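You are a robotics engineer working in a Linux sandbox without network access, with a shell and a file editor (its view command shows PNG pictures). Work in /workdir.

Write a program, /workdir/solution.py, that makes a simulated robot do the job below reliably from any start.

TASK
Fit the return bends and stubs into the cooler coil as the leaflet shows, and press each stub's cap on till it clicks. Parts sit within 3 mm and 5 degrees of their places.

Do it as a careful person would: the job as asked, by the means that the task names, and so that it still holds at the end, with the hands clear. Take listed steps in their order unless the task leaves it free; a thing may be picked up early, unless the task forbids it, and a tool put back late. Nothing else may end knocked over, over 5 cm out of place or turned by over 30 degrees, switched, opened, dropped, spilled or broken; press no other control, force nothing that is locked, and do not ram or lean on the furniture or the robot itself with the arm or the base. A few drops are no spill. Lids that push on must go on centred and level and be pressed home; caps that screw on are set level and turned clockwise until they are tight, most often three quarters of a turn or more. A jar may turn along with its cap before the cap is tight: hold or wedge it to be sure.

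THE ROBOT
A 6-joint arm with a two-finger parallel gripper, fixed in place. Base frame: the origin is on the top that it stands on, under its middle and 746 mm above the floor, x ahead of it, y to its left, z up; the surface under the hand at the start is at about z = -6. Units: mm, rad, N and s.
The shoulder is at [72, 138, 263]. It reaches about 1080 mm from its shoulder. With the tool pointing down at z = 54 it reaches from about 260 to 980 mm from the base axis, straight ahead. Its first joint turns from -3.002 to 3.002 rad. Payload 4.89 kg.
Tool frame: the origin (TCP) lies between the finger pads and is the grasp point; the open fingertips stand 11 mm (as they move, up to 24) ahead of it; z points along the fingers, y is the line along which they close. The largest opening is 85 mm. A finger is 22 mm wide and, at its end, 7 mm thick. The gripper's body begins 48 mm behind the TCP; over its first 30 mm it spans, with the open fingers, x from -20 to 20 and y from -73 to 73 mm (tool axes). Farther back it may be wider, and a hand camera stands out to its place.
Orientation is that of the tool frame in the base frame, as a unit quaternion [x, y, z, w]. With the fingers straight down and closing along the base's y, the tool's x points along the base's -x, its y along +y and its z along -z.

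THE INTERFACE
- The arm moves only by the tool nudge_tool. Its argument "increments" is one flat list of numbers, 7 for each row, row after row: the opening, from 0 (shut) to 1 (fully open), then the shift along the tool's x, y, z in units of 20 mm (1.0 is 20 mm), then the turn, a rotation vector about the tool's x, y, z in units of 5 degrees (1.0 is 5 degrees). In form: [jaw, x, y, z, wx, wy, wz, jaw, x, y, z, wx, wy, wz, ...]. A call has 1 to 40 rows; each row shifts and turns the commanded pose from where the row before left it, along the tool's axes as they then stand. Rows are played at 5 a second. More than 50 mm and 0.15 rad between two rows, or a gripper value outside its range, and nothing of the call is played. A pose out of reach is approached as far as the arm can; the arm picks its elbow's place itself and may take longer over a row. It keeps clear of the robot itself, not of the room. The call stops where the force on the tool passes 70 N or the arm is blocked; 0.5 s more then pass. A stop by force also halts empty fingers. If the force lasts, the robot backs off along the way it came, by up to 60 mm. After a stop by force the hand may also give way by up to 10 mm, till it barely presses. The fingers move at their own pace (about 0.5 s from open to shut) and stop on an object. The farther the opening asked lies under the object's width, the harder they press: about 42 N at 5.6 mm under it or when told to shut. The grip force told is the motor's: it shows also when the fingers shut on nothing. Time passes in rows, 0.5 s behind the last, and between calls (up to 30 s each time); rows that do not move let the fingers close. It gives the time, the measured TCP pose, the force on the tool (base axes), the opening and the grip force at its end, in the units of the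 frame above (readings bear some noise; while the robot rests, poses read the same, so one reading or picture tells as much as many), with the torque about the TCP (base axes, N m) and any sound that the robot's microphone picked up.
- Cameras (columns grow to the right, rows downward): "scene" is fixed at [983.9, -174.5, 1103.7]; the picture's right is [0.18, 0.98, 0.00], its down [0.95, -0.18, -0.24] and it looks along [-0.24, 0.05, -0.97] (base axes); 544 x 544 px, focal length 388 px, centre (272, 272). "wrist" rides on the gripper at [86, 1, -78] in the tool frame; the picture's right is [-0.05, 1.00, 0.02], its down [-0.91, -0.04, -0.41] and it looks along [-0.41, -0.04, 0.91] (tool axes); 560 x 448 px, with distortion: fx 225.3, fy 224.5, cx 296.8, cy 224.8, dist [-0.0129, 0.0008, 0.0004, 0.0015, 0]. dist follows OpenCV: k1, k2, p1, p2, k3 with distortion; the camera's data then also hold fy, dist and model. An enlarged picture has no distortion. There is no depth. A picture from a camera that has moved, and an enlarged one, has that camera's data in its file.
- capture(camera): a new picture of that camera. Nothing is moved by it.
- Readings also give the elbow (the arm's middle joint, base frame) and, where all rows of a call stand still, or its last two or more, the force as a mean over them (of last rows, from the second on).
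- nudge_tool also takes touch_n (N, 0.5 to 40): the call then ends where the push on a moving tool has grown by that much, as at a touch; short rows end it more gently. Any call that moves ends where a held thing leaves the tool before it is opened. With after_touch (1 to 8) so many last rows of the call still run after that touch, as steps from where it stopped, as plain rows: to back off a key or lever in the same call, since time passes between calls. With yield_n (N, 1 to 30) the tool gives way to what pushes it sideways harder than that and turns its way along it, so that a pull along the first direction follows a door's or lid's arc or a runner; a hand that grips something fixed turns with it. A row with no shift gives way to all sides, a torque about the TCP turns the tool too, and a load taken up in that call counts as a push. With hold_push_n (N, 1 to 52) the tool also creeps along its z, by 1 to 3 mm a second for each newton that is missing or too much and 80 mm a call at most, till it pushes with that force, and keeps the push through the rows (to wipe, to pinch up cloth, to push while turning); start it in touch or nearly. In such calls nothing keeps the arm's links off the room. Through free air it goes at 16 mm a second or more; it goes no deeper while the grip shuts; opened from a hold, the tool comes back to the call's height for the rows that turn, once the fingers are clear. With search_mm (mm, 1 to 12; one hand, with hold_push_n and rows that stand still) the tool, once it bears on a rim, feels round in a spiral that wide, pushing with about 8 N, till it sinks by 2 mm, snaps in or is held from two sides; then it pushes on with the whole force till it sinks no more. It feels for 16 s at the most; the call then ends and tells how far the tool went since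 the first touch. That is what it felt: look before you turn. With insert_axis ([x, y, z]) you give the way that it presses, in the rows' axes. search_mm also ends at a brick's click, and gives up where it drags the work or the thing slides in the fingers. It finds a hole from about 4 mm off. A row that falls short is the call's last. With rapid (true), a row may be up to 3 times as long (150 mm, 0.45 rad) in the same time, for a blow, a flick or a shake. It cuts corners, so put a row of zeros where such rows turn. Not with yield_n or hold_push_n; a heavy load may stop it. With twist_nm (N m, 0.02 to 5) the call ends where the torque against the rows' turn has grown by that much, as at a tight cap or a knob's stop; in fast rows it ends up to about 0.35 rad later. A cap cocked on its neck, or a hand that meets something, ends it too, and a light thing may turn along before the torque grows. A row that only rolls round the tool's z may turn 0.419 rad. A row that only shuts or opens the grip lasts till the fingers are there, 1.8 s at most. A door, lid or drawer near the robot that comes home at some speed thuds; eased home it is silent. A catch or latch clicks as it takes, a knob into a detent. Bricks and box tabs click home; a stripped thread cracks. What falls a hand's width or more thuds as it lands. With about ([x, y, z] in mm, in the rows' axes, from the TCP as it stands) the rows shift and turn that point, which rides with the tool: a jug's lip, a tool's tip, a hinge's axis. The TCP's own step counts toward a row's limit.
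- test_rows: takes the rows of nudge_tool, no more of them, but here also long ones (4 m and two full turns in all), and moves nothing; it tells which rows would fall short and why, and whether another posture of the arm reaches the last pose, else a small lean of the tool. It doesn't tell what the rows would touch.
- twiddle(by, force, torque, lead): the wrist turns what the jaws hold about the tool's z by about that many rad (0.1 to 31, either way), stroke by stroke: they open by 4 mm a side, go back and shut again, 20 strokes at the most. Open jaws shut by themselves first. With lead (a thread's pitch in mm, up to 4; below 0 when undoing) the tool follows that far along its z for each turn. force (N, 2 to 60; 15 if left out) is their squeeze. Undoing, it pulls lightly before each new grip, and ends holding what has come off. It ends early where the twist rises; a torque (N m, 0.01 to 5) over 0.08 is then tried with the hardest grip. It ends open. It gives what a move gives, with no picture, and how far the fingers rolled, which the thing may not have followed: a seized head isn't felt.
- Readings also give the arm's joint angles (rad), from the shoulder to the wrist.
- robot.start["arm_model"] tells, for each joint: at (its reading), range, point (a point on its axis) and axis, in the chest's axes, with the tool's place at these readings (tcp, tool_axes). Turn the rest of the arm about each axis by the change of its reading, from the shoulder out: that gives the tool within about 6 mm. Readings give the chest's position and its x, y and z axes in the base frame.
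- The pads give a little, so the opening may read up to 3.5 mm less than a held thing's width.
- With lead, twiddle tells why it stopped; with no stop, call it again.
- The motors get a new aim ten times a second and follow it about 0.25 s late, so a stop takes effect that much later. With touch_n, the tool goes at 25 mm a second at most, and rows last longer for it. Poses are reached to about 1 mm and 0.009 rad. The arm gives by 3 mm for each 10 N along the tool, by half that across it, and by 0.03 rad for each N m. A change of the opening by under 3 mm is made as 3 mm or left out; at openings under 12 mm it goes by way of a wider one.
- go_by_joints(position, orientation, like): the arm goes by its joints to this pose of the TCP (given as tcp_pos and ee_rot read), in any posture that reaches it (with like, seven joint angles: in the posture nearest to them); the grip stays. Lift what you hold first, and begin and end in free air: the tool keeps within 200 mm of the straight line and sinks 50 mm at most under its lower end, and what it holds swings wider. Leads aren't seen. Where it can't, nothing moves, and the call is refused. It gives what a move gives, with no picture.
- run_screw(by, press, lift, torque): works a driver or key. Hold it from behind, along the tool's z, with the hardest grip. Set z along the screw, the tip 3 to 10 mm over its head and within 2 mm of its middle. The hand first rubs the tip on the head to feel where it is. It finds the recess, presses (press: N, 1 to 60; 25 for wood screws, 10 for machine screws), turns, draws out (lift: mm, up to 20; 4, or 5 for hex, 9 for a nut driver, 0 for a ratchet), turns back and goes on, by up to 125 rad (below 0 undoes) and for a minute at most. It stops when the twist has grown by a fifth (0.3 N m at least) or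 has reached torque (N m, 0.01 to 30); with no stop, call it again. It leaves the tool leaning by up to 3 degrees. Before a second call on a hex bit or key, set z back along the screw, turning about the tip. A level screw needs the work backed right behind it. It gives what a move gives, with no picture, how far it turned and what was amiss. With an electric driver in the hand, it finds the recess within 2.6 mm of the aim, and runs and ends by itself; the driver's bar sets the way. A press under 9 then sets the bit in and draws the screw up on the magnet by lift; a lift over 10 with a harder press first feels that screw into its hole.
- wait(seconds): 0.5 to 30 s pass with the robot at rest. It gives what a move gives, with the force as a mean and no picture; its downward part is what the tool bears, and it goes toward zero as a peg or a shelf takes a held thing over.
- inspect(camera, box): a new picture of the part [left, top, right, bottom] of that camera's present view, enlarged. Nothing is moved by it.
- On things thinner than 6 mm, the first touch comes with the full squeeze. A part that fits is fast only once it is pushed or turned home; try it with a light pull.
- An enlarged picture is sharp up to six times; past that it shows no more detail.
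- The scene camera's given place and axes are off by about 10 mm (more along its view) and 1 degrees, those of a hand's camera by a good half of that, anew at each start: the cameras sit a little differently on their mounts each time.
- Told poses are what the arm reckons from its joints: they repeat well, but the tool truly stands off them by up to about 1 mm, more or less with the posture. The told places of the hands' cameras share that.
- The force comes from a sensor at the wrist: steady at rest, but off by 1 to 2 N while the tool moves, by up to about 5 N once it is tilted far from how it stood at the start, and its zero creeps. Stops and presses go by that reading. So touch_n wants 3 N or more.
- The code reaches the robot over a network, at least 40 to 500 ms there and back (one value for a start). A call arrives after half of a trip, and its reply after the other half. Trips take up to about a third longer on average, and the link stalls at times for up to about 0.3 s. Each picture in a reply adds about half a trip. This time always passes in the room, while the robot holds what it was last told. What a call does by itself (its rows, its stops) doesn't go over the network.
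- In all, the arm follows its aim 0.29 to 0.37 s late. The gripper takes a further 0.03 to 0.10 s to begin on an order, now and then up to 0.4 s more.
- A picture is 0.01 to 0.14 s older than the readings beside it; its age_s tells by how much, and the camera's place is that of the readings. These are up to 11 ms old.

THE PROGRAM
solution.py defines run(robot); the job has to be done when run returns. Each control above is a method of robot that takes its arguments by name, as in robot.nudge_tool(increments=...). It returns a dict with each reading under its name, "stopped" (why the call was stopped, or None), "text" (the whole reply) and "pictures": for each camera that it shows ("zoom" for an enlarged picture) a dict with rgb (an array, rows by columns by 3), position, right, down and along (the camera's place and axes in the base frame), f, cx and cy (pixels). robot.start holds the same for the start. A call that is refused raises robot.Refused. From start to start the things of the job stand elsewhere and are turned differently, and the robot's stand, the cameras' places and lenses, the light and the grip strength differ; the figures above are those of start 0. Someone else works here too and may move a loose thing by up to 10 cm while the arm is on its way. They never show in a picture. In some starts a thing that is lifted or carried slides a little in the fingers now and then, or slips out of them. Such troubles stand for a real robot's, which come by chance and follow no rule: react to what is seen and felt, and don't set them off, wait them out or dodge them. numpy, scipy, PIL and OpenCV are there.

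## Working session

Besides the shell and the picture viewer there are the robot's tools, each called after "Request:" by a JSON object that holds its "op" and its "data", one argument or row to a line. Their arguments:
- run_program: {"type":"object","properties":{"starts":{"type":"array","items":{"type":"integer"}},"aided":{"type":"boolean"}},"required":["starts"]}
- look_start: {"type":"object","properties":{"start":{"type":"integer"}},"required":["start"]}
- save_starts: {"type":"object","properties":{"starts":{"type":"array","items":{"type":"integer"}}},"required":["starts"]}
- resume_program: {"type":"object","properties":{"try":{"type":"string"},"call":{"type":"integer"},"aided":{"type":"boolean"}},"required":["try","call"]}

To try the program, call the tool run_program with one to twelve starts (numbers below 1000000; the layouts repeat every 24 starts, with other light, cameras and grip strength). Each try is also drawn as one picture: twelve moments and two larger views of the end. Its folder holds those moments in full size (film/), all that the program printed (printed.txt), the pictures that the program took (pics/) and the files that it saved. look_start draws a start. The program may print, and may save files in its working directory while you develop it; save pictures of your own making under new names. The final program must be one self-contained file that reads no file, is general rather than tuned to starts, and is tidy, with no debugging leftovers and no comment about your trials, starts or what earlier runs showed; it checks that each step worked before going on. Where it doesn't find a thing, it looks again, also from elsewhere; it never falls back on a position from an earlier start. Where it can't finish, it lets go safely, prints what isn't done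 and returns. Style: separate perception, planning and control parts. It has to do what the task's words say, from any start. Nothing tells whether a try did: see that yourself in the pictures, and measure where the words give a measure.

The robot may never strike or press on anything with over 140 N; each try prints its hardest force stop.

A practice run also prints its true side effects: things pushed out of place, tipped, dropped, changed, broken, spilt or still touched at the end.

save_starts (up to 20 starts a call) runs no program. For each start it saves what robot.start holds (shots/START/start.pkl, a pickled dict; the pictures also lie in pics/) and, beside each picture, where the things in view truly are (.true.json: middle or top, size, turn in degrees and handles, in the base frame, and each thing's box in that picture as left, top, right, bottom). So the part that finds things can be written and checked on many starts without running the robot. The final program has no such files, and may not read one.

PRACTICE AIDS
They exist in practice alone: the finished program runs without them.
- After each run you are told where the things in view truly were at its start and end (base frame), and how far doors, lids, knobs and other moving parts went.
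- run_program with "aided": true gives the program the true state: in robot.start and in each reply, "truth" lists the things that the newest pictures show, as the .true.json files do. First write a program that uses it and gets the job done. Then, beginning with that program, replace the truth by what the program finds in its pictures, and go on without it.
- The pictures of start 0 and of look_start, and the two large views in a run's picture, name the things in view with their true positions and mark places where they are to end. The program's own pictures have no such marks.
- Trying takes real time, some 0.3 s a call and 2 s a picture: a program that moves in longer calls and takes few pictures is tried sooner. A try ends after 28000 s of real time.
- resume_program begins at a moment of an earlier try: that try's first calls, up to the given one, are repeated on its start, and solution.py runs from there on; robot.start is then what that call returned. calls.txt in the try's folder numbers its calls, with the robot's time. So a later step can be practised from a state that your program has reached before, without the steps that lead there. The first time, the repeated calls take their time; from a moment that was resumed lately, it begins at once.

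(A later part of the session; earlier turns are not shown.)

Request:
{"op": "run_program", "data": {
  "starts": [0,1,2,3,4,5,6,7,8,9,10,11],
  "aided": true
}}

```text
start 0: the program ran to its end; ended at 57 s after 39 calls; force stops 0; side effects: none; picture: runs/008_start0/film.png
truly, at the start (base frame, mm): long return bend middle [769.0, 356.0, 22.0], turned 146.0 degrees; short return bend middle [299.0, -38.0, 22.0], turned -105.0 degrees; short return bend middle [489.0, 82.0, 22.0], turned -120.0 degrees; short return bend middle [396.0, -382.0, 22.0], turned -4.0 degrees; long return bend middle [353.0, -49.0, 22.0], turned -95.0 degrees; short return bend middle [899.0, 357.0, 22.0], turned 95.0 degrees; short return bend middle [510.0, -322.0, 22.0], turned 49.0 degrees; short return bend middle [633.0, -207.0, 22.0], turned 20.0 degrees; long return bend middle [835.0, -25.0, 22.0], turned -122.0 degrees; short copper stub middle [965.0, 69.0, 24.0], turned -166.0 degrees; long copper stub middle [915.0, 216.0, 45.0], turned -154.0 degrees; red stub cap middle [678.0, 291.0, 2.0], turned 164.0 degrees; blue stub cap middle [587.0, 150.0, 2.0], turned 162.0 degrees; coil leaflet middle [431.0, 279.0, 130.0], turned 46.0 degrees
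truly, at the end (base frame, mm): long return bend middle [769.0, 356.0, 22.0], turned 146.0 degrees; short return bend middle [299.0, -38.0, 22.0], turned -105.0 degrees; short return bend middle [489.0, 82.0, 22.0], turned -120.0 degrees; short return bend middle [396.0, -382.0, 22.0], turned -4.0 degrees; long return bend middle [353.0, -49.0, 22.0], turned -95.0 degrees; short return bend middle [899.0, 357.0, 22.0], turned 95.0 degrees; short return bend middle [510.0, -322.0, 22.0], turned 49.0 degrees; short return bend middle [633.0, -207.0, 22.0], turned 20.0 degrees; long return bend middle [835.0, -25.0, 22.0], turned -122.0 degrees; short copper stub middle [965.0, 69.0, 24.0], turned -166.0 degrees; long copper stub middle [915.0, 216.0, 45.0], turned -154.0 degrees; red stub cap middle [678.0, 291.0, 2.0], turned 164.0 degrees; blue stub cap middle [587.0, 150.0, 2.0], turned 162.0 degrees
#3 scene 0.92 [623.65, -6.3, 88.0, 0.71, 51.47]
#5 wrist 0.85 [645.55, -5.85, 88.0, 0.7, 52.9]
#7 survey
#9 survey
#11 survey
#13 survey
#15 survey
#17 leaflet
#19 leaflet
#22 cal [0.04, -0.15, -0.99] [626.29, -23.38, 271.88] [-0.29, -0.42, -0.48] [0.0, -0.0, 0.0, 0.0, 0.0, -0.0]
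#25 cal [-0.05, -0.5, -0.87] [663.78, -65.84, 212.65] [-0.88, 0.14, -0.15] [-0.0, 0.0, -0.0, 0.0, -0.0, -0.0]
#28 cal [0.16, -0.28, -0.95] [590.35, -52.59, 250.4] [-0.35, -0.51, -0.3] [-0.0, -0.0, -0.0, -0.0, -0.0, -0.0]
#31 cal [0.04, -0.49, -0.87] [709.93, 10.16, 162.94] [-0.53, -0.16, -0.64] [-0.0, -0.0, -0.0, -0.0, -0.0, -0.0]
#34 cal [-0.01, -0.52, -0.85] [646.58, 173.93, 191.46] [-0.18, -0.03, -0.76] [0.0, 0.0, -0.0, -0.0, -0.0, 0.0]
#37 cal [-0.03, -0.03, -1.0] [707.59, 74.09, 188.96] [-0.19, -0.49, -0.56] [0.0, -0.0, 0.0, -0.0, -0.0, -0.0]
#37 coil [648.08, -12.12, 91.52, 0.7, 50.95] [-0.55, 7.57, -1.6, 0.86, -2.72, -1.39] 0.29 -4.78
cpu 1 calls 40

start 1: the program ran to its end; ended at 69 s after 39 calls; force stops 0; side effects: none; picture: runs/008_start1/film.png
truly, at the start (base frame, mm): long return bend middle [914.0, -132.0, 33.0], turned -3.0 degrees; short return bend middle [602.0, -537.0, 28.0], turned 55.0 degrees; short return bend middle [459.0, -209.0, 28.0], turned -159.0 degrees; short return bend middle [350.0, -197.0, 28.0], turned 166.0 degrees; long return bend middle [918.0, 103.0, 28.0], turned -89.0 degrees; short return bend middle [511.0, -582.0, 33.0], turned -138.0 degrees; short return bend middle [325.0, -535.0, 28.0], turned 100.0 degrees; short return bend middle [263.0, -349.0, 28.0], turned -16.0 degrees; long return bend middle [865.0, -274.0, 28.0], turned 27.0 degrees; short copper stub middle [1070.0, -39.0, 31.0], turned 103.0 degrees; long copper stub middle [983.0, -3.0, 51.0], turned -155.0 degrees; red stub cap middle [777.0, -103.0, 8.0], turned 88.0 degrees; blue stub cap middle [644.0, -119.0, 8.0], turned -50.0 degrees; bend rack middle [501.0, -458.0, 9.0], turned 42.0 degrees
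truly, at the end (base frame, mm): long return bend middle [914.0, -132.0, 33.0], turned -3.0 degrees; short return bend middle [602.0, -537.0, 28.0], turned 55.0 degrees; short return bend middle [459.0, -209.0, 28.0], turned -159.0 degrees; short return bend middle [350.0, -197.0, 28.0], turned 166.0 degrees; long return bend middle [918.0, 103.0, 28.0], turned -89.0 degrees; short return bend middle [511.0, -582.0, 33.0], turned -138.0 degrees; short return bend middle [325.0, -535.0, 28.0], turned 100.0 degrees; short return bend middle [263.0, -349.0, 28.0], turned -16.0 degrees; long return bend middle [865.0, -274.0, 28.0], turned 27.0 degrees; short copper stub middle [1070.0, -39.0, 31.0], turned 103.0 degrees; long copper stub middle [983.0, -3.0, 51.0], turned -155.0 degrees; red stub cap middle [777.0, -103.0, 8.0], turned 88.0 degrees; blue stub cap middle [644.0, -119.0, 8.0], turned -50.0 degrees
#3 scene 0.9 [670.15, -266.1, 88.0, 0.72, 53.12]
#5 wrist 0.87 [709.9, -248.1, 88.0, 0.72, 52.78]
#7 survey
#9 survey
#11 survey
#13 survey
#15 survey
#17 leaflet
#19 leaflet
#22 cal [-0.04, -0.04, -1.0] [652.02, -310.06, 276.41] [-0.52, -0.54, 0.69] [0.0, 0.0, -0.0, 0.0, 0.0, -0.0]
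#25 cal [0.12, 0.27, -0.95] [702.42, -359.94, 153.66] [0.08, -0.46, 0.54] [-0.0, -0.0, 0.0, 0.0, 0.0, 0.0]
#28 cal [0.3, 0.03, -0.95] [654.79, -246.17, 247.46] [0.31, -0.33, 0.74] [-0.0, -0.0, -0.0, -0.0, -0.0, -0.0]
#31 cal [0.05, 0.01, -1.0] [791.01, -223.38, 186.41] [0.29, -0.32, 1.59] [0.0, -0.0, -0.0, -0.0, 0.0, 0.0]
#34 cal [-0.18, -0.49, -0.85] [782.4, -87.58, 196.01] [-0.0, -0.72, 1.79] [0.0, -0.0, -0.0, -0.0, -0.0, 0.0]
#37 cal [-0.02, 0.1, -0.99] [809.32, -193.33, 200.26] [-0.02, -0.57, 1.44] [-0.0, -0.0, 0.0, 0.0, -0.0, 0.0]
#37 coil [698.55, -251.53, 96.45, 0.74, 50.7] [-6.53, -6.43, -9.77, -1.88, 0.97, -2.6] 0.25 0.63
cpu 1 calls 40

start 2: the program ran to its end; ended at 68 s after 39 calls; force stops 0; side effects: none; picture: runs/008_start2/film.png
truly, at the start (base frame, mm): long return bend middle [888.0, -59.0, 22.0], turned 127.0 degrees; short return bend middle [356.0, -285.0, 19.0], turned -162.0 degrees; short return bend middle [546.0, -455.0, 24.0], turned -124.0 degrees; short return bend middle [326.0, -583.0, 19.0], turned -130.0 degrees; long return bend middle [564.0, -91.0, 19.0], turned 86.0 degrees; short return bend middle [460.0, -448.0, 24.0], turned -142.0 degrees; short return bend middle [583.0, -176.0, 19.0], turned -150.0 degrees; short return bend middle [245.0, -411.0, 19.0], turned -11.0 degrees; long return bend middle [1086.0, -52.0, 19.0], turned 36.0 degrees; short copper stub middle [747.0, -65.0, 22.0], turned 137.0 degrees; long copper stub middle [969.0, -108.0, 42.0], turned 119.0 degrees; red stub cap middle [1009.0, -20.0, 0.0], turned -154.0 degrees; blue stub cap middle [696.0, -87.0, 0.0], turned 11.0 degrees; coil leaflet middle [403.0, -1.0, 116.0], turned 42.0 degrees; die set leaflet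 middle [216.0, 359.0, 116.0], turned -160.0 degrees
truly, at the end (base frame, mm): long return bend middle [888.0, -59.0, 22.0], turned 127.0 degrees; short return bend middle [356.0, -285.0, 19.0], turned -162.0 degrees; short return bend middle [546.0, -455.0, 24.0], turned -124.0 degrees; short return bend middle [326.0, -583.0, 19.0], turned -130.0 degrees; long return bend middle [564.0, -91.0, 19.0], turned 86.0 degrees; short return bend middle [460.0, -448.0, 24.0], turned -142.0 degrees; short return bend middle [583.0, -176.0, 19.0], turned -150.0 degrees; short return bend middle [245.0, -411.0, 19.0], turned -11.0 degrees; long return bend middle [1086.0, -52.0, 19.0], turned 36.0 degrees; short copper stub middle [747.0, -65.0, 22.0], turned 137.0 degrees; long copper stub middle [969.0, -108.0, 42.0], turned 119.0 degrees; red stub cap middle [1009.0, -20.0, 0.0], turned -154.0 degrees; blue stub cap middle [696.0, -87.0, 0.0], turned 11.0 degrees
#3 scene 0.79 [650.19, -273.45, 88.0, 0.72, 52.73]
#5 wrist 0.85 [685.6, -294.45, 88.0, 0.71, 50.41]
#7 survey
#9 survey
#11 survey
#13 survey
#15 survey
#17 leaflet
#19 leaflet
#22 cal [-0.04, -0.04, -1.0] [629.83, -350.79, 276.47] [0.17, 0.19, 0.63] [-0.0, 0.0, -0.0, -0.0, -0.0, -0.0]
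#25 cal [0.15, 0.26, -0.95] [673.44, -400.34, 155.98] [0.56, 0.04, 0.52] [-0.0, -0.0, 0.0, -0.0, -0.0, 0.0]
#28 cal [0.29, -0.01, -0.96] [627.68, -283.66, 246.81] [-0.08, 0.26, 0.09] [-0.0, -0.0, 0.0, 0.0, -0.0, -0.0]
#31 cal [0.05, 0.01, -1.0] [762.07, -273.55, 186.47] [0.43, -0.15, -0.27] [0.0, 0.0, -0.0, -0.0, -0.0, -0.0]
#34 cal [-0.22, -0.47, -0.85] [764.28, -141.77, 198.93] [-0.38, -0.23, 0.47] [-0.0, -0.0, 0.0, 0.0, -0.0, -0.0]
#37 cal [-0.06, -0.05, -1.0] [777.79, -261.81, 188.45] [0.01, -0.29, 0.75] [0.0, -0.0, 0.0, 0.0, -0.0, 0.0]
#37 coil [686.11, -280.5, 86.57, 0.71, 49.73] [6.99, -2.62, -9.29, -0.77, 2.81, 1.71] 0.19 -7.41
cpu 1 calls 40

start 3: the program ran to its end; ended at 61 s after 39 calls; force stops 0; side effects: none; picture: runs/008_start3/film.png
truly, at the start (base frame, mm): long return bend middle [491.0, -100.0, 20.0], turned -67.0 degrees; short return bend middle [722.0, -674.0, 25.0], turned -155.0 degrees; short return bend middle [742.0, -793.0, 20.0], turned 176.0 degrees; short return bend middle [498.0, -791.0, 20.0], turned 4.0 degrees; long return bend middle [816.0, -67.0, 20.0], turned -113.0 degrees; short return bend middle [503.0, -728.0, 20.0], turned -132.0 degrees; short return bend middle [515.0, -397.0, 20.0], turned 107.0 degrees; short return bend middle [516.0, -583.0, 20.0], turned 86.0 degrees; long return bend middle [799.0, -400.0, 20.0], turned -104.0 degrees; short copper stub middle [805.0, 57.0, 22.0], turned -140.0 degrees; long copper stub middle [687.0, -30.0, 42.0], turned -137.0 degrees; red stub cap middle [527.0, -311.0, 1.0], turned -7.0 degrees; blue stub cap middle [458.0, -248.0, 1.0], turned 54.0 degrees; bend rack middle [670.0, -96.0, 2.0], turned 75.0 degrees
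truly, at the end (base frame, mm): long return bend middle [491.0, -100.0, 20.0], turned -67.0 degrees; short return bend middle [722.0, -674.0, 25.0], turned -155.0 degrees; short return bend middle [742.0, -793.0, 20.0], turned 176.0 degrees; short return bend middle [498.0, -791.0, 20.0], turned 4.0 degrees; long return bend middle [816.0, -67.0, 20.0], turned -113.0 degrees; short return bend middle [503.0, -728.0, 20.0], turned -132.0 degrees; short return bend middle [515.0, -397.0, 20.0], turned 107.0 degrees; short return bend middle [516.0, -583.0, 20.0], turned 86.0 degrees; long return bend middle [799.0, -400.0, 20.0], turned -104.0 degrees; short copper stub middle [805.0, 57.0, 22.0], turned -140.0 degrees; long copper stub middle [687.0, -30.0, 42.0], turned -137.0 degrees; red stub cap middle [527.0, -311.0, 1.0], turned -7.0 degrees; blue stub cap middle [458.0, -248.0, 1.0], turned 54.0 degrees
#3 scene 0.88 [680.35, -410.1, 88.0, 1.52, 49.0]
#5 wrist 0.83 [668.05, -391.2, 88.0, 1.52, 48.95]
#7 survey
#9 survey
#11 survey
#13 survey
#15 survey
#17 leaflet
#19 leaflet
#22 cal [-0.04, -0.04, -1.0] [612.69, -452.22, 274.22] [0.21, 0.52, -0.32] [-0.0, 0.0, -0.0, -0.0, 0.0, 0.0]
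#25 cal [0.17, 0.24, -0.95] [635.28, -495.53, 151.94] [0.82, 1.13, -0.04] [0.0, -0.0, 0.0, 0.0, 0.0, -0.0]
#28 cal [0.25, -0.08, -0.96] [621.29, -368.36, 246.5] [0.41, 0.76, -0.2] [-0.0, -0.0, 0.0, 0.0, 0.0, 0.0]
#31 cal [0.05, 0.0, -1.0] [750.34, -387.2, 184.22] [0.16, 1.1, -0.22] [0.0, 0.0, -0.0, -0.0, 0.0, -0.0]
#34 cal [-0.27, -0.45, -0.85] [772.55, -253.64, 195.82] [0.85, 0.64, -0.02] [-0.0, 0.0, 0.0, 0.0, -0.0, -0.0]
#37 cal [-0.01, 0.08, -1.0] [777.32, -362.68, 196.02] [-0.22, 0.78, 0.28] [-0.0, 0.0, -0.0, 0.0, -0.0, -0.0]
#37 coil [671.15, -393.45, 84.9, 1.53, 47.87] [-0.18, 5.49, -1.66, -0.12, 0.44, -0.05] 0.39 -5.59
cpu 1 calls 40

start 4: the program ran to its end; ended at 53 s after 39 calls; force stops 0; side effects: none; picture: runs/008_start4/film.png
truly, at the start (base frame, mm): long return bend middle [437.0, -140.0, 24.0], turned 59.0 degrees; short return bend middle [881.0, -402.0, 27.0], turned 92.0 degrees; short return bend middle [896.0, -510.0, 24.0], turned -79.0 degrees; short return bend middle [686.0, -366.0, 24.0], turned -90.0 degrees; long return bend middle [368.0, 10.0, 24.0], turned 39.0 degrees; short return bend middle [957.0, -232.0, 24.0], turned 144.0 degrees; short return bend middle [849.0, -128.0, 24.0], turned -104.0 degrees; short return bend middle [795.0, -378.0, 29.0], turned 27.0 degrees; long return bend middle [423.0, 307.0, 24.0], turned 86.0 degrees; short copper stub middle [353.0, 181.0, 27.0], turned -82.0 degrees; long copper stub middle [447.0, 173.0, 46.0], turned 139.0 degrees; red stub cap middle [509.0, -196.0, 6.0], turned -43.0 degrees; blue stub cap middle [373.0, -179.0, 6.0], turned 144.0 degrees; coil leaflet middle [436.0, -423.0, 125.0], turned 126.0 degrees; die set leaflet middle [64.0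, -556.0, 125.0], turned -20.0 degrees
truly, at the end (base frame, mm): long return bend middle [437.0, -140.0, 24.0], turned 59.0 degrees; short return bend middle [881.0, -402.0, 27.0], turned 92.0 degrees; short return bend middle [896.0, -510.0, 24.0], turned -79.0 degrees; short return bend middle [686.0, -366.0, 24.0], turned -90.0 degrees; long return bend middle [368.0, 10.0, 24.0], turned 39.0 degrees; short return bend middle [957.0, -232.0, 24.0], turned 144.0 degrees; short return bend middle [849.0, -128.0, 24.0], turned -104.0 degrees; short return bend middle [795.0, -378.0, 29.0], turned 27.0 degrees; long return bend middle [423.0, 307.0, 24.0], turned 86.0 degrees; short copper stub middle [353.0, 181.0, 27.0], turned -82.0 degrees; long copper stub middle [447.0, 173.0, 46.0], turned 139.0 degrees; red stub cap middle [509.0, -196.0, 6.0], turned -43.0 degrees; blue stub cap middle [373.0, -179.0, 6.0], turned 144.0 degrees
#3 scene 0.88 [636.25, -105.45, 88.0, 2.24, 48.2]
#5 wrist 0.86 [651.85, -109.65, 88.0, 2.27, 49.19]
#7 survey
#9 survey
#11 survey
#13 survey
#15 survey
#17 leaflet
#19 leaflet
#22 cal [-0.02, -0.04, -1.0] [609.02, -182.16, 273.92] [-0.12, 0.56, -0.32] [-0.0, -0.0, 0.0, 0.0, -0.0, 0.0]
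#25 cal [0.06, 0.29, -0.96] [645.91, -221.25, 149.66] [0.19, 0.35, -0.46] [0.0, -0.0, 0.0, 0.0, 0.0, -0.0]
#28 cal [0.28, 0.06, -0.96] [597.52, -116.9, 244.98] [-0.22, 0.1, -0.68] [0.0, -0.0, 0.0, 0.0, -0.0, -0.0]
#31 cal [0.04, 0.02, -1.0] [725.2, -68.27, 183.92] [0.3, 0.67, -0.42] [-0.0, -0.0, 0.0, -0.0, -0.0, -0.0]
#34 cal [-0.09, -0.51, -0.85] [690.87, 60.3, 194.08] [0.33, 0.7, -0.28] [0.0, 0.0, -0.0, -0.0, -0.0, 0.0]
#37 cal [-0.04, -0.06, -1.0] [733.48, -49.88, 185.49] [0.12, 0.38, -1.09] [0.0, 0.0, -0.0, -0.0, -0.0, -0.0]
#37 coil [645.36, -103.76, 88.77, 2.26, 47.76] [4.67, -2.36, -8.35, 0.25, -0.24, 1.69] 0.29 -1.5
cpu 1 calls 40

start 5: the program ran to its end; ended at 58 s after 39 calls; force stops 0; side effects: none; picture: runs/008_start5/film.png
truly, at the start (base frame, mm): long return bend middle [839.0, 84.0, 20.0], turned -82.0 degrees; short return bend middle [427.0, -322.0, 21.0], turned 110.0 degrees; short return bend middle [486.0, -288.0, 21.0], turned 107.0 degrees; short return bend middle [567.0, -592.0, 21.0], turned -148.0 degrees; long return bend middle [865.0, -125.0, 25.0], turned 130.0 degrees; short return bend middle [645.0, -520.0, 21.0], turned 58.0 degrees; short return bend middle [820.0, -329.0, 21.0], turned 62.0 degrees; short return bend middle [475.0, -648.0, 21.0], turned 13.0 degrees; long return bend middle [950.0, -151.0, 25.0], turned -94.0 degrees; short copper stub middle [900.0, -233.0, 23.0], turned -106.0 degrees; long copper stub middle [970.0, -34.0, 42.0], turned 148.0 degrees; red stub cap middle [668.0, -109.0, 2.0], turned 160.0 degrees; blue stub cap middle [1056.0, 22.0, 2.0], turned 155.0 degrees; coil leaflet middle [528.0, 52.0, 121.0], turned 44.0 degrees
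truly, at the end (base frame, mm): long return bend middle [839.0, 84.0, 20.0], turned -82.0 degrees; short return bend middle [427.0, -322.0, 21.0], turned 110.0 degrees; short return bend middle [486.0, -288.0, 21.0], turned 107.0 degrees; short return bend middle [567.0, -592.0, 21.0], turned -148.0 degrees; long return bend middle [865.0, -125.0, 25.0], turned 130.0 degrees; short return bend middle [645.0, -520.0, 21.0], turned 58.0 degrees; short return bend middle [820.0, -329.0, 21.0], turned 62.0 degrees; short return bend middle [475.0, -648.0, 21.0], turned 13.0 degrees; long return bend middle [950.0, -151.0, 25.0], turned -94.0 degrees; short copper stub middle [900.0, -233.0, 23.0], turned -106.0 degrees; long copper stub middle [970.0, -34.0, 42.0], turned 148.0 degrees; red stub cap middle [668.0, -109.0, 2.0], turned 160.0 degrees; blue stub cap middle [1056.0, 22.0, 2.0], turned 155.0 degrees
#3 scene 0.9 [697.45, -262.65, 88.0, 0.74, 47.72]
#5 wrist 0.87 [704.8, -265.35, 88.0, 0.74, 49.44]
#7 survey
#9 survey
#11 survey
#13 survey
#15 survey
#17 leaflet
#19 leaflet
#22 cal [-0.04, -0.04, -1.0] [648.0, -326.45, 276.88] [-0.0, -0.55, -0.58] [0.0, 0.0, -0.0, -0.0, -0.0, 0.0]
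#25 cal [0.13, 0.27, -0.95] [696.67, -375.81, 154.85] [0.33, -0.59, -0.35] [-0.0, -0.0, 0.0, -0.0, -0.0, 0.0]
#28 cal [0.3, 0.02, -0.95] [649.54, -260.02, 247.97] [0.56, -0.68, -0.67] [-0.0, -0.0, -0.0, -0.0, -0.0, -0.0]
#31 cal [0.05, 0.01, -1.0] [784.54, -240.84, 186.88] [0.66, -0.86, -0.38] [-0.0, -0.0, 0.0, -0.0, 0.0, -0.0]
#34 cal [-0.19, -0.49, -0.85] [778.84, -106.39, 197.01] [0.96, -0.71, -0.31] [0.0, -0.0, -0.0, 0.0, -0.0, -0.0]
#37 cal [-0.02, 0.11, -0.99] [803.37, -213.31, 201.63] [1.03, -0.49, -0.93] [-0.0, -0.0, 0.0, 0.0, 0.0, 0.0]
#37 coil [703.72, -267.68, 84.54, 0.75, 47.47] [0.34, 2.22, 5.67, 1.86, -1.15, -1.36] 0.15 -5.19
cpu 1 calls 40

start 6: the program ran to its end; ended at 56 s after 39 calls; force stops 0; side effects: none; picture: runs/008_start6/film.png
truly, at the start (base frame, mm): long return bend middle [951.0, 118.0, 18.0], turned -140.0 degrees; short return bend middle [483.0, -276.0, 18.0], turned 73.0 degrees; short return bend middle [359.0, -8.0, 18.0], turned 64.0 degrees; short return bend middle [480.0, -138.0, 23.0], turned 66.0 degrees; long return bend middle [730.0, 402.0, 18.0], turned 44.0 degrees; short return bend middle [265.0, -155.0, 21.0], turned 10.0 degrees; short return bend middle [509.0, 106.0, 18.0], turned 134.0 degrees; short return bend middle [334.0, -291.0, 18.0], turned -94.0 degrees; long return bend middle [992.0, 336.0, 18.0], turned 113.0 degrees; short copper stub middle [878.0, 242.0, 26.0], turned 154.0 degrees; long copper stub middle [850.0, 178.0, 40.0], turned -167.0 degrees; red stub cap middle [518.0, 165.0, 0.0], turned -43.0 degrees; blue stub cap middle [734.0, 345.0, 0.0], turned 126.0 degrees; bend rack middle [424.0, -146.0, 2.0], turned 53.0 degrees
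truly, at the end (base frame, mm): long return bend middle [951.0, 118.0, 18.0], turned -140.0 degrees; short return bend middle [483.0, -276.0, 18.0], turned 73.0 degrees; short return bend middle [359.0, -8.0, 18.0], turned 64.0 degrees; short return bend middle [480.0, -138.0, 23.0], turned 66.0 degrees; long return bend middle [730.0, 402.0, 18.0], turned 44.0 degrees; short return bend middle [265.0, -155.0, 21.0], turned 10.0 degrees; short return bend middle [509.0, 106.0, 18.0], turned 134.0 degrees; short return bend middle [334.0, -291.0, 18.0], turned -94.0 degrees; long return bend middle [992.0, 336.0, 18.0], turned 113.0 degrees; short copper stub middle [878.0, 242.0, 26.0], turned 154.0 degrees; long copper stub middle [850.0, 178.0, 40.0], turned -167.0 degrees; red stub cap middle [518.0, 165.0, 0.0], turned -43.0 degrees; blue stub cap middle [734.0, 345.0, 0.0], turned 126.0 degrees
#3 scene 0.87 [650.2, 18.15, 88.0, 0.72, 46.5]
#5 wrist 0.88 [622.15, 27.3, 88.0, 0.72, 47.64]
#7 survey
#9 survey
#11 survey
#13 survey
#15 survey
#17 leaflet
#19 leaflet
#22 cal [0.04, -0.15, -0.99] [606.8, 16.42, 269.47] [0.0, 0.38, -0.57] [0.0, -0.0, -0.0, -0.0, -0.0, -0.0]
#25 cal [-0.05, -0.5, -0.87] [636.56, -27.27, 208.02] [-0.36, 0.17, -0.42] [0.0, -0.0, 0.0, 0.0, 0.0, -0.0]
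#28 cal [0.23, -0.34, -0.91] [569.59, -10.11, 251.2] [0.01, 0.51, -0.7] [-0.0, -0.0, 0.0, 0.0, -0.0, -0.0]
#31 cal [-0.11, -0.11, -0.99] [667.45, 75.07, 168.15] [-0.25, 0.13, -0.55] [0.0, 0.0, 0.0, -0.0, 0.0, 0.0]
#34 cal [0.03, -0.52, -0.85] [615.97, 199.63, 194.21] [-0.27, 0.07, -0.91] [0.0, 0.0, -0.0, -0.0, -0.0, 0.0]
#37 cal [-0.03, -0.05, -1.0] [683.84, 102.14, 185.84] [-0.44, 0.36, -0.84] [-0.0, -0.0, 0.0, 0.0, 0.0, -0.0]
#37 coil [630.01, 28.06, 80.8, 0.72, 46.48] [4.81, 4.23, 4.04, -1.16, -1.66, -0.72] 0.17 -7.05
cpu 1 calls 40

start 7: the program crashed; ended at 30 s after 19 calls; force stops 0; side effects: none; picture: runs/008_start7/film.png
truly, at the start (base frame, mm): long return bend middle [484.0, 39.0, 17.0], turned 43.0 degrees; short return bend middle [222.0, -322.0, 17.0], turned -63.0 degrees; short return bend middle [198.0, -177.0, 17.0], turned 147.0 degrees; short return bend middle [668.0, -179.0, 17.0], turned 17.0 degrees; long return bend middle [988.0, 194.0, 17.0], turned -76.0 degrees; short return bend middle [344.0, -75.0, 17.0], turned 60.0 degrees; short return bend middle [401.0, 22.0, 17.0], turned 124.0 degrees; short return bend middle [320.0, -35.0, 17.0], turned 50.0 degrees; long return bend middle [571.0, 141.0, 17.0], turned 166.0 degrees; short copper stub middle [870.0, 326.0, 20.0], turned -44.0 degrees; long copper stub middle [864.0, 113.0, 39.0], turned -161.0 degrees; red stub cap middle [636.0, 182.0, -1.0], turned 132.0 degrees; blue stub cap middle [502.0, 101.0, -1.0], turned -64.0 degrees; coil leaflet middle [343.0, 213.0, 129.0], turned 49.0 degrees; bend rack middle [789.0, 127.0, 0.0], turned 6.0 degrees
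truly, at the end (base frame, mm): long return bend middle [490.0, 36.0, 17.0], turned 55.0 degrees; short return bend middle [222.0, -322.0, 17.0], turned -63.0 degrees; short return bend middle [198.0, -177.0, 17.0], turned 147.0 degrees; short return bend middle [668.0, -179.0, 17.0], turned 17.0 degrees; long return bend middle [988.0, 194.0, 17.0], turned -76.0 degrees; short return bend middle [378.0, -118.0, 11.0], turned -17.0 degrees; short return bend middle [450.0, -5.0, 17.0], turned 69.0 degrees; short return bend middle [402.0, -105.0, 11.0], turned 13.0 degrees; long return bend middle [571.0, 141.0, 17.0], turned 166.0 degrees; short copper stub middle [870.0, 326.0, 20.0], turned -44.0 degrees; long copper stub middle [864.0, 113.0, 39.0], turned -161.0 degrees; red stub cap middle [636.0, 182.0, -1.0], turned 132.0 degrees; blue stub cap middle [502.0, 101.0, -1.0], turned -64.0 degrees; coil leaflet middle [390.0, 140.0, 129.0], turned 69.0 degrees
        ~~~~^^^^^^^^^^^^
TypeError: 'NoneType' object is not subscriptable

cpu 1 calls 20
                                                                                                                                                                                                                                                                                                                                                                                                                                                                                                                                                                                                                                                                                                                                                                                                                                                                                                                                                                                                                                                                                                                                                                                                                                                                                                                                                                              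                                                                                                                                                                              
Traceback (most recent call last):
  File "solution.py", line 735, in run
    try: _run(r)
         ~~~~^^^
  File "solution.py", line 710, in run
    arm.travel(room, pose); arm.line(arm.aim); views.append(arm.look(mid, 135)); DBG('cal', pose[:3, 2], pose[:3, 3], arm.pose[:3, 3] - pose[:3, 3], arm.joints - kin.solve(arm.pose)[0])
    ~~~~~~~~~~^^^^^^^^^^^^
  File "solution.py", line 654, in travel
    joints, fits = self.kinematics.solve(goal)
                   ~~~~~~~~~~~~~~~~~~~~~^^^^^^
  File "solution.py", line 426, in solve
    q, fits = self.aim(pose[..., :3, 3], pose[..., :3, 2], 0.0)
                       ~~~~^^^^^^^^^^^^
TypeError: 'NoneType' object is not subscriptable

start 8: the program crashed; ended at 14 s after 8 calls; force stops 0; side effects: none; picture: runs/008_start8/film.png
truly, at the start (base frame, mm): long return bend middle [570.0, -511.0, 25.0], turned 56.0 degrees; short return bend middle [-123.0, -625.0, 25.0], turned -100.0 degrees; short return bend middle [156.0, -475.0, 25.0], turned -68.0 degrees; short return bend middle [307.0, -780.0, 25.0], turned 27.0 degrees; long return bend middle [575.0, -730.0, 30.0], turned -54.0 degrees; short return bend middle [43.0, -489.0, 25.0], turned 22.0 degrees; short return bend middle [57.0, -790.0, 25.0], turned -165.0 degrees; short return bend middle [-14.0, -464.0, 25.0], turned 86.0 degrees; long return bend middle [485.0, -736.0, 25.0], turned -114.0 degrees; short copper stub middle [802.0, -668.0, 28.0], turned 92.0 degrees; long copper stub middle [697.0, -695.0, 47.0], turned 135.0 degrees; die set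 leaflet middle [353.0, 100.0, 131.0], turned 146.0 degrees
truly, at the end (base frame, mm): long return bend middle [570.0, -511.0, 25.0], turned 56.0 degrees; short return bend middle [-123.0, -625.0, 25.0], turned -100.0 degrees; short return bend middle [156.0, -475.0, 25.0], turned -68.0 degrees; short return bend middle [307.0, -780.0, 25.0], turned 27.0 degrees; long return bend middle [575.0, -730.0, 30.0], turned -54.0 degrees; short return bend middle [43.0, -489.0, 25.0], turned 22.0 degrees; short return bend middle [57.0, -790.0, 25.0], turned -165.0 degrees; short return bend middle [-14.0, -464.0, 25.0], turned 86.0 degrees; long return bend middle [485.0, -736.0, 25.0], turned -114.0 degrees; short copper stub middle [802.0, -668.0, 28.0], turned 92.0 degrees; long copper stub middle [697.0, -695.0, 47.0], turned 135.0 degrees; red stub cap middle [400.0, -529.0, 7.0], turned -33.0 degrees; blue stub cap middle [329.0, -526.0, 7.0], turned 171.0 degrees
                                                                                                                                                                                                                                                                                                                                                                                                                                                                                                                                                                                                                                                                                                                                                                                                                                                                                                                                                                                                                                                                                                                                                                                                                                                                                                                                                                                           
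Traceback (most recent call last):
  File "solution.py", line 735, in run
    try: _run(r)
         ~~~~^^^
  File "solution.py", line 695, in run
    arm.travel(high, over(at(coil.pose, (x, y, 0))))
    ~~~~~~~~~~^^^^^^^^^^^^^^^^^^^^^^^^^^^^^^^^^^^^^^
  File "solution.py", line 659, in travel
    if not self.follow(path):
           ~~~~~~~~~~~^^^^^^
  File "solution.py", line 641, in follow
    return self.play(kept + [poses[-1]])
           ~~~~~~~~~^^^^^^^^^^^^^^^^^^^^
  File "solution.py", line 620, in play
    reply = self.robot.nudge_tool(increments=rows.round(5).ravel().tolist(), **options)
  File "solution.py", line 724, in call
    o = f(**kw); s.log.append((name, kw, o))
Refused: row 1 steps farther than a row can; nothing moved

start 9: the program ran to its end; ended at 64 s after 39 calls; force stops 0; side effects: none; picture: runs/008_start9/film.png
truly, at the start (base frame, mm): long return bend middle [693.0, -467.0, 30.0], turned -176.0 degrees; short return bend middle [390.0, -216.0, 27.0], turned -2.0 degrees; short return bend middle [295.0, -272.0, 27.0], turned 172.0 degrees; short return bend middle [327.0, -200.0, 27.0], turned -88.0 degrees; long return bend middle [823.0, -166.0, 27.0], turned -6.0 degrees; short return bend middle [326.0, -517.0, 32.0], turned 179.0 degrees; short return bend middle [401.0, -526.0, 27.0], turned -130.0 degrees; short return bend middle [64.0, -409.0, 27.0], turned 96.0 degrees; long return bend middle [732.0, -242.0, 27.0], turned 39.0 degrees; short copper stub middle [795.0, -279.0, 29.0], turned -133.0 degrees; long copper stub middle [877.0, -415.0, 49.0], turned 84.0 degrees; red stub cap middle [617.0, -228.0, 7.0], turned -11.0 degrees; blue stub cap middle [592.0, -167.0, 7.0], turned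 -12.0 degrees; coil leaflet middle [481.0, -36.0, 130.0], turned -2.0 degrees; die set leaflet middle [436.0, 421.0, 130.0], turned -173.0 degrees
truly, at the end (base frame, mm): long return bend middle [693.0, -467.0, 30.0], turned -176.0 degrees; short return bend middle [390.0, -216.0, 27.0], turned -2.0 degrees; short return bend middle [295.0, -272.0, 27.0], turned 172.0 degrees; short return bend middle [327.0, -200.0, 27.0], turned -88.0 degrees; long return bend middle [823.0, -166.0, 27.0], turned -6.0 degrees; short return bend middle [326.0, -517.0, 32.0], turned 179.0 degrees; short return bend middle [401.0, -526.0, 27.0], turned -130.0 degrees; short return bend middle [64.0, -409.0, 27.0], turned 96.0 degrees; long return bend middle [732.0, -242.0, 27.0], turned 39.0 degrees; short copper stub middle [795.0, -279.0, 29.0], turned -133.0 degrees; long copper stub middle [877.0, -415.0, 49.0], turned 84.0 degrees; red stub cap middle [617.0, -228.0, 7.0], turned -11.0 degrees; blue stub cap middle [592.0, -167.0, 7.0], turned -12.0 degrees
#3 scene 0.91 [487.9, -392.7, 88.0, 0.04, 49.83]
#5 wrist 0.89 [521.05, -385.65, 88.0, 0.02, 50.89]
#7 survey
#9 survey
#11 survey
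#13 survey
#15 survey
#17 leaflet
#19 leaflet
#22 cal [0.15, -0.36, -0.92] [460.28, -452.34, 284.53] [-1.48, -0.06, -0.63] [-0.0, 0.0, -0.0, 0.0, -0.0, 0.0]
#25 cal [-0.19, -0.15, -0.97] [448.97, -438.57, 195.55] [-1.07, 0.47, -1.05] [-0.0, -0.0, -0.0, 0.0, -0.0, 0.0]
#28 cal [-0.06, -0.39, -0.92] [456.41, -380.04, 257.6] [-0.81, 0.24, -0.6] [-0.0, 0.0, -0.0, -0.0, 0.0, -0.0]
#31 cal [0.05, 0.0, -1.0] [607.29, -385.92, 189.22] [-0.99, 0.42, -0.42] [0.0, 0.0, 0.0, 0.0, -0.0, -0.0]
#34 cal [-0.33, -0.4, -0.85] [641.8, -253.48, 197.34] [-0.7, 0.18, -1.14] [0.0, 0.0, -0.0, 0.0, 0.0, -0.0]
#37 cal [-0.07, -0.03, -1.0] [622.89, -371.8, 190.21] [-1.59, 0.4, -1.41] [0.0, -0.0, -0.0, 0.0, -0.0, 0.0]
#37 coil [510.71, -386.61, 93.57, 0.02, 49.55] [-3.53, -0.27, -10.09, 0.15, -1.75, -1.71] 0.37 -0.09
cpu 1 calls 40

start 10: the program ran to its end; ended at 60 s after 39 calls; force stops 0; side effects: none; picture: runs/008_start10/film.png
truly, at the start (base frame, mm): long return bend middle [438.0, 32.0, 18.0], turned 13.0 degrees; short return bend middle [898.0, -145.0, 18.0], turned -46.0 degrees; short return bend middle [718.0, -339.0, 21.0], turned 55.0 degrees; short return bend middle [811.0, -516.0, 18.0], turned 48.0 degrees; long return bend middle [456.0, -91.0, 18.0], turned -16.0 degrees; short return bend middle [682.0, -253.0, 18.0], turned 45.0 degrees; short return bend middle [674.0, 53.0, 18.0], turned 174.0 degrees; short return bend middle [595.0, -281.0, 18.0], turned 33.0 degrees; long return bend middle [289.0, -28.0, 18.0], turned 98.0 degrees; short copper stub middle [572.0, 118.0, 20.0], turned 18.0 degrees; long copper stub middle [365.0, 229.0, 39.0], turned -120.0 degrees; red stub cap middle [485.0, -193.0, 0.0], turned 9.0 degrees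; blue stub cap middle [524.0, -252.0, 0.0], turned -121.0 degrees; bend rack middle [414.0, 180.0, 0.0], turned 135.0 degrees
truly, at the end (base frame, mm): long return bend middle [438.0, 32.0, 18.0], turned 13.0 degrees; short return bend middle [898.0, -145.0, 18.0], turned -46.0 degrees; short return bend middle [718.0, -339.0, 21.0], turned 55.0 degrees; short return bend middle [811.0, -516.0, 18.0], turned 48.0 degrees; long return bend middle [456.0, -91.0, 18.0], turned -16.0 degrees; short return bend middle [682.0, -253.0, 18.0], turned 45.0 degrees; short return bend middle [674.0, 53.0, 18.0], turned 174.0 degrees; short return bend middle [595.0, -281.0, 18.0], turned 33.0 degrees; long return bend middle [289.0, -28.0, 18.0], turned 98.0 degrees; short copper stub middle [572.0, 118.0, 20.0], turned 18.0 degrees; long copper stub middle [365.0, 229.0, 39.0], turned -120.0 degrees; red stub cap middle [485.0, -193.0, 0.0], turned 9.0 degrees; blue stub cap middle [524.0, -252.0, 0.0], turned -121.0 degrees
#3 scene 0.87 [646.9, -80.55, 88.0, 2.31, 45.48]
#5 wrist 0.83 [627.25, -86.1, 88.0, 2.33, 47.65]
#7 survey
#9 survey
#11 survey
#13 survey
#15 survey
#17 leaflet
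#19 leaflet
#22 cal [-0.02, -0.04, -1.0] [584.62, -154.93, 279.46] [-0.12, -0.27, 0.14] [0.0, 0.0, -0.0, -0.0, -0.0, 0.0]
#25 cal [0.05, 0.29, -0.96] [620.25, -196.6, 155.75] [-0.55, 0.4, 0.15] [-0.0, 0.0, -0.0, 0.0, -0.0, -0.0]
#28 cal [0.28, 0.08, -0.96] [567.59, -97.07, 249.11] [-0.09, 0.27, 0.09] [-0.0, 0.0, -0.0, 0.0, -0.0, -0.0]
#31 cal [0.04, 0.02, -1.0] [698.58, -47.8, 189.46] [-0.38, 0.1, 0.24] [-0.0, -0.0, 0.0, 0.0, -0.0, -0.0]
#34 cal [-0.07, -0.52, -0.85] [664.63, 84.48, 200.77] [-0.53, -0.48, 0.33] [-0.0, -0.0, -0.0, -0.0, 0.0, -0.0]
#37 cal [-0.05, -0.07, -1.0] [710.89, -27.24, 190.24] [0.21, 0.14, 0.06] [0.0, 0.0, -0.0, 0.0, -0.0, -0.0]
#37 coil [623.79, -83.21, 81.72, 2.33, 46.6] [1.44, -2.39, -2.44, 0.25, 0.94, -0.64] 0.25 -6.35
cpu 1 calls 40

start 11: the program ran to its end; ended at 52 s after 39 calls; force stops 0; side effects: none; picture: runs/008_start11/film.png
truly, at the start (base frame, mm): long return bend middle [403.0, -114.0, 29.0], turned 119.0 degrees; short return bend middle [310.0, 115.0, 24.0], turned 9.0 degrees; short return bend middle [824.0, 271.0, 29.0], turned 126.0 degrees; short return bend middle [856.0, 436.0, 27.0], turned 30.0 degrees; long return bend middle [456.0, 280.0, 24.0], turned -100.0 degrees; short return bend middle [375.0, 95.0, 24.0], turned 51.0 degrees; short return bend middle [578.0, -90.0, 24.0], turned -121.0 degrees; short return bend middle [285.0, -14.0, 24.0], turned -13.0 degrees; long return bend middle [401.0, -4.0, 27.0], turned -65.0 degrees; short copper stub middle [639.0, 437.0, 27.0], turned -79.0 degrees; long copper stub middle [407.0, -62.0, 46.0], turned -152.0 degrees; red stub cap middle [682.0, 228.0, 6.0], turned -132.0 degrees; bend rack middle [391.0, -121.0, 6.0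], turned 53.0 degrees
truly, at the end (base frame, mm): long return bend middle [403.0, -114.0, 29.0], turned 119.0 degrees; short return bend middle [310.0, 115.0, 24.0], turned 9.0 degrees; short return bend middle [824.0, 271.0, 29.0], turned 126.0 degrees; short return bend middle [856.0, 436.0, 27.0], turned 30.0 degrees; long return bend middle [456.0, 280.0, 24.0], turned -100.0 degrees; short return bend middle [375.0, 95.0, 24.0], turned 51.0 degrees; short return bend middle [578.0, -90.0, 24.0], turned -121.0 degrees; short return bend middle [285.0, -14.0, 24.0], turned -13.0 degrees; long return bend middle [401.0, -4.0, 27.0], turned -65.0 degrees; short copper stub middle [639.0, 437.0, 27.0], turned -79.0 degrees; long copper stub middle [407.0, -62.0, 46.0], turned -152.0 degrees; red stub cap middle [682.0, 228.0, 6.0], turned -132.0 degrees; blue stub cap middle [535.0, 256.0, 6.0], turned 44.0 degrees
#3 scene 0.92 [569.2, 136.5, 88.0, 0.84, 48.43]
#5 wrist 0.82 [578.35, 100.05, 88.0, 0.85, 50.58]
#7 survey
#9 survey
#11 survey
#13 survey
#15 survey
#17 leaflet
#19 leaflet
#22 cal [0.39, -0.4, -0.83] [611.1, 142.28, 274.06] [-0.9, -0.18, 0.24] [-0.0, -0.0, -0.0, -0.0, 0.0, 0.0]
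#25 cal [0.28, -0.73, -0.63] [601.64, 101.06, 221.89] [-0.54, -0.06, 0.21] [0.0, -0.0, 0.0, 0.0, -0.0, -0.0]
#28 cal [0.42, -0.48, -0.77] [536.3, 97.01, 259.71] [-0.0, 0.09, 0.09] [-0.0, -0.0, 0.0, 0.0, -0.0, -0.0]
#31 cal [0.1, -0.18, -0.98] [560.69, 223.28, 143.24] [-0.39, -0.18, -0.14] [-0.0, -0.0, -0.0, -0.0, 0.0, -0.0]
#34 cal [0.1, -0.51, -0.85] [538.73, 271.06, 193.21] [-0.53, -0.16, 0.09] [-0.0, -0.0, -0.0, -0.0, -0.0, -0.0]
#37 cal [-0.02, -0.25, -0.97] [535.28, 207.94, 186.4] [-0.68, 0.16, 0.5] [-0.0, 0.0, -0.0, -0.0, 0.0, 0.0]
#37 coil [573.45, 109.25, 88.95, 0.85, 47.85] [5.29, -4.24, 5.59, -0.68, 0.99, 0.82] 0.17 -1.48
cpu 1 calls 40
```

```bash
cd /workdir; for D in $(ls -d runs/* | tail -12); do echo $D; grep -v -e survey -e ' cal ' -e 'leaflet$' -e '^ *$' $D/printed.txt | cut -c1-200; done
```

```text
runs/008_start0
#3 scene 0.92 [623.65, -6.3, 88.0, 0.71, 51.47]
#5 wrist 0.85 [645.55, -5.85, 88.0, 0.7, 52.9]
#37 coil [648.08, -12.12, 91.52, 0.7, 50.95] [-0.55, 7.57, -1.6, 0.86, -2.72, -1.39] 0.29 -4.78
cpu 1 calls 40
runs/008_start1
#3 scene 0.9 [670.15, -266.1, 88.0, 0.72, 53.12]
#5 wrist 0.87 [709.9, -248.1, 88.0, 0.72, 52.78]
#37 coil [698.55, -251.53, 96.45, 0.74, 50.7] [-6.53, -6.43, -9.77, -1.88, 0.97, -2.6] 0.25 0.63
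cpu 1 calls 40
runs/008_start10
#3 scene 0.87 [646.9, -80.55, 88.0, 2.31, 45.48]
#5 wrist 0.83 [627.25, -86.1, 88.0, 2.33, 47.65]
#37 coil [623.79, -83.21, 81.72, 2.33, 46.6] [1.44, -2.39, -2.44, 0.25, 0.94, -0.64] 0.25 -6.35
cpu 1 calls 40
runs/008_start11
#3 scene 0.92 [569.2, 136.5, 88.0, 0.84, 48.43]
#5 wrist 0.82 [578.35, 100.05, 88.0, 0.85, 50.58]
#37 coil [573.45, 109.25, 88.95, 0.85, 47.85] [5.29, -4.24, 5.59, -0.68, 0.99, 0.82] 0.17 -1.48
cpu 1 calls 40
runs/008_start2
#3 scene 0.79 [650.19, -273.45, 88.0, 0.72, 52.73]
#5 wrist 0.85 [685.6, -294.45, 88.0, 0.71, 50.41]
#37 coil [686.11, -280.5, 86.57, 0.71, 49.73] [6.99, -2.62, -9.29, -0.77, 2.81, 1.71] 0.19 -7.41
cpu 1 calls 40
runs/008_start3
#3 scene 0.88 [680.35, -410.1, 88.0, 1.52, 49.0]
#5 wrist 0.83 [668.05, -391.2, 88.0, 1.52, 48.95]
#37 coil [671.15, -393.45, 84.9, 1.53, 47.87] [-0.18, 5.49, -1.66, -0.12, 0.44, -0.05] 0.39 -5.59
cpu 1 calls 40
runs/008_start4
#3 scene 0.88 [636.25, -105.45, 88.0, 2.24, 48.2]
#5 wrist 0.86 [651.85, -109.65, 88.0, 2.27, 49.19]
#37 coil [645.36, -103.76, 88.77, 2.26, 47.76] [4.67, -2.36, -8.35, 0.25, -0.24, 1.69] 0.29 -1.5
cpu 1 calls 40
runs/008_start5
#3 scene 0.9 [697.45, -262.65, 88.0, 0.74, 47.72]
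#5 wrist 0.87 [704.8, -265.35, 88.0, 0.74, 49.44]
#37 coil [703.72, -267.68, 84.54, 0.75, 47.47] [0.34, 2.22, 5.67, 1.86, -1.15, -1.36] 0.15 -5.19
cpu 1 calls 40
runs/008_start6
#3 scene 0.87 [650.2, 18.15, 88.0, 0.72, 46.5]
#5 wrist 0.88 [622.15, 27.3, 88.0, 0.72, 47.64]
#37 coil [630.01, 28.06, 80.8, 0.72, 46.48] [4.81, 4.23, 4.04, -1.16, -1.66, -0.72] 0.17 -7.05
cpu 1 calls 40
runs/008_start7
#3 scene 0.89 [579.55, -85.5, 88.0, 0.69, 46.93]
#5 wrist 0.89 [585.1, -73.8, 88.0, 0.68, 49.35]
Traceback (most recent call last):
  File "solution.py", line 735, in run
    try: _run(r)
         ~~~~^^^
  File "solution.py", line 710, in run
    arm.travel(room, pose); arm.line(arm.aim); views.append(arm.look(mid, 135)); DBG('cal', pose[:3, 2], pose[:3, 3], arm.pose[:3, 3] - pose[:3, 3], arm.joints - kin.solve(arm.pose)[0])
    ~~~~~~~~~~^^^^^^^^^^^^
  File "solution.py", line 654, in travel
    joints, fits = self.kinematics.solve(goal)
                   ~~~~~~~~~~~~~~~~~~~~~^^^^^^
  File "solution.py", line 426, in solve
    q, fits = self.aim(pose[..., :3, 3], pose[..., :3, 2], 0.0)
                       ~~~~^^^^^^^^^^^^
TypeError: 'NoneType' object is not subscriptable
cpu 1 calls 20
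Traceback (most recent call last):
  File "solution.py", line 735, in run
    try: _run(r)
         ~~~~^^^
  File "solution.py", line 710, in run
    arm.travel(room, pose); arm.line(arm.aim); views.append(arm.look(mid, 135)); DBG('cal', pose[:3, 2], pose[:3, 3], arm.pose[:3, 3] - pose[:3, 3], arm.joints - kin.solve(arm.pose)[0])
    ~~~~~~~~~~^^^^^^^^^^^^
  File "solution.py", line 654, in travel
    joints, fits = self.kinematics.solve(goal)
                   ~~~~~~~~~~~~~~~~~~~~~^^^^^^
  File "solution.py", line 426, in solve
    q, fits = self.aim(pose[..., :3, 3], pose[..., :3, 2], 0.0)
                       ~~~~^^^^^^^^^^^^
TypeError: 'NoneType' object is not subscriptable
runs/008_start8
#3 scene 0.9 [323.35, -646.35, 88.0, 0.02, 47.98]
#5 wrist 0.84 [355.3, -637.65, 88.0, 0.01, 49.36]
Traceback (most recent call last):
  File "solution.py", line 735, in run
    try: _run(r)
         ~~~~^^^
  File "solution.py", line 695, in run
    arm.travel(high, over(at(coil.pose, (x, y, 0))))
    ~~~~~~~~~~^^^^^^^^^^^^^^^^^^^^^^^^^^^^^^^^^^^^^^
  File "solution.py", line 659, in travel
    if not self.follow(path):
           ~~~~~~~~~~~^^^^^^
  File "solution.py", line 641, in follow
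    return self.play(kept + [poses[-1]])
           ~~~~~~~~~^^^^^^^^^^^^^^^^^^^^
  File "solution.py", line 620, in play
    reply = self.robot.nudge_tool(increments=rows.round(5).ravel().tolist(), **options)
  File "solution.py", line 724, in call
    o = f(**kw); s.log.append((name, kw, o))
Refused: row 1 steps farther than a row can; nothing moved
cpu 0 calls 8
Traceback (most recent call last):
  File "solution.py", line 735, in run
    try: _run(r)
         ~~~~^^^
  File "solution.py", line 695, in run
    arm.travel(high, over(at(coil.pose, (x, y, 0))))
    ~~~~~~~~~~^^^^^^^^^^^^^^^^^^^^^^^^^^^^^^^^^^^^^^
  File "solution.py", line 659, in travel
    if not self.follow(path):
           ~~~~~~~~~~~^^^^^^
  File "solution.py", line 641, in follow
    return self.play(kept + [poses[-1]])
           ~~~~~~~~~^^^^^^^^^^^^^^^^^^^^
  File "solution.py", line 620, in play
    reply = self.robot.nudge_tool(increments=rows.round(5).ravel().tolist(), **options)
  File "solution.py", line 724, in call
    o = f(**kw); s.log.append((name, kw, o))
Refused: row 1 steps farther than a row can; nothing moved
runs/008_start9
#3 scene 0.91 [487.9, -392.7, 88.0, 0.04, 49.83]
#5 wrist 0.89 [521.05, -385.65, 88.0, 0.02, 50.89]
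#37 coil [510.71, -386.61, 93.57, 0.02, 49.55] [-3.53, -0.27, -10.09, 0.15, -1.75, -1.71] 0.37 -0.09
cpu 1 calls 40
```

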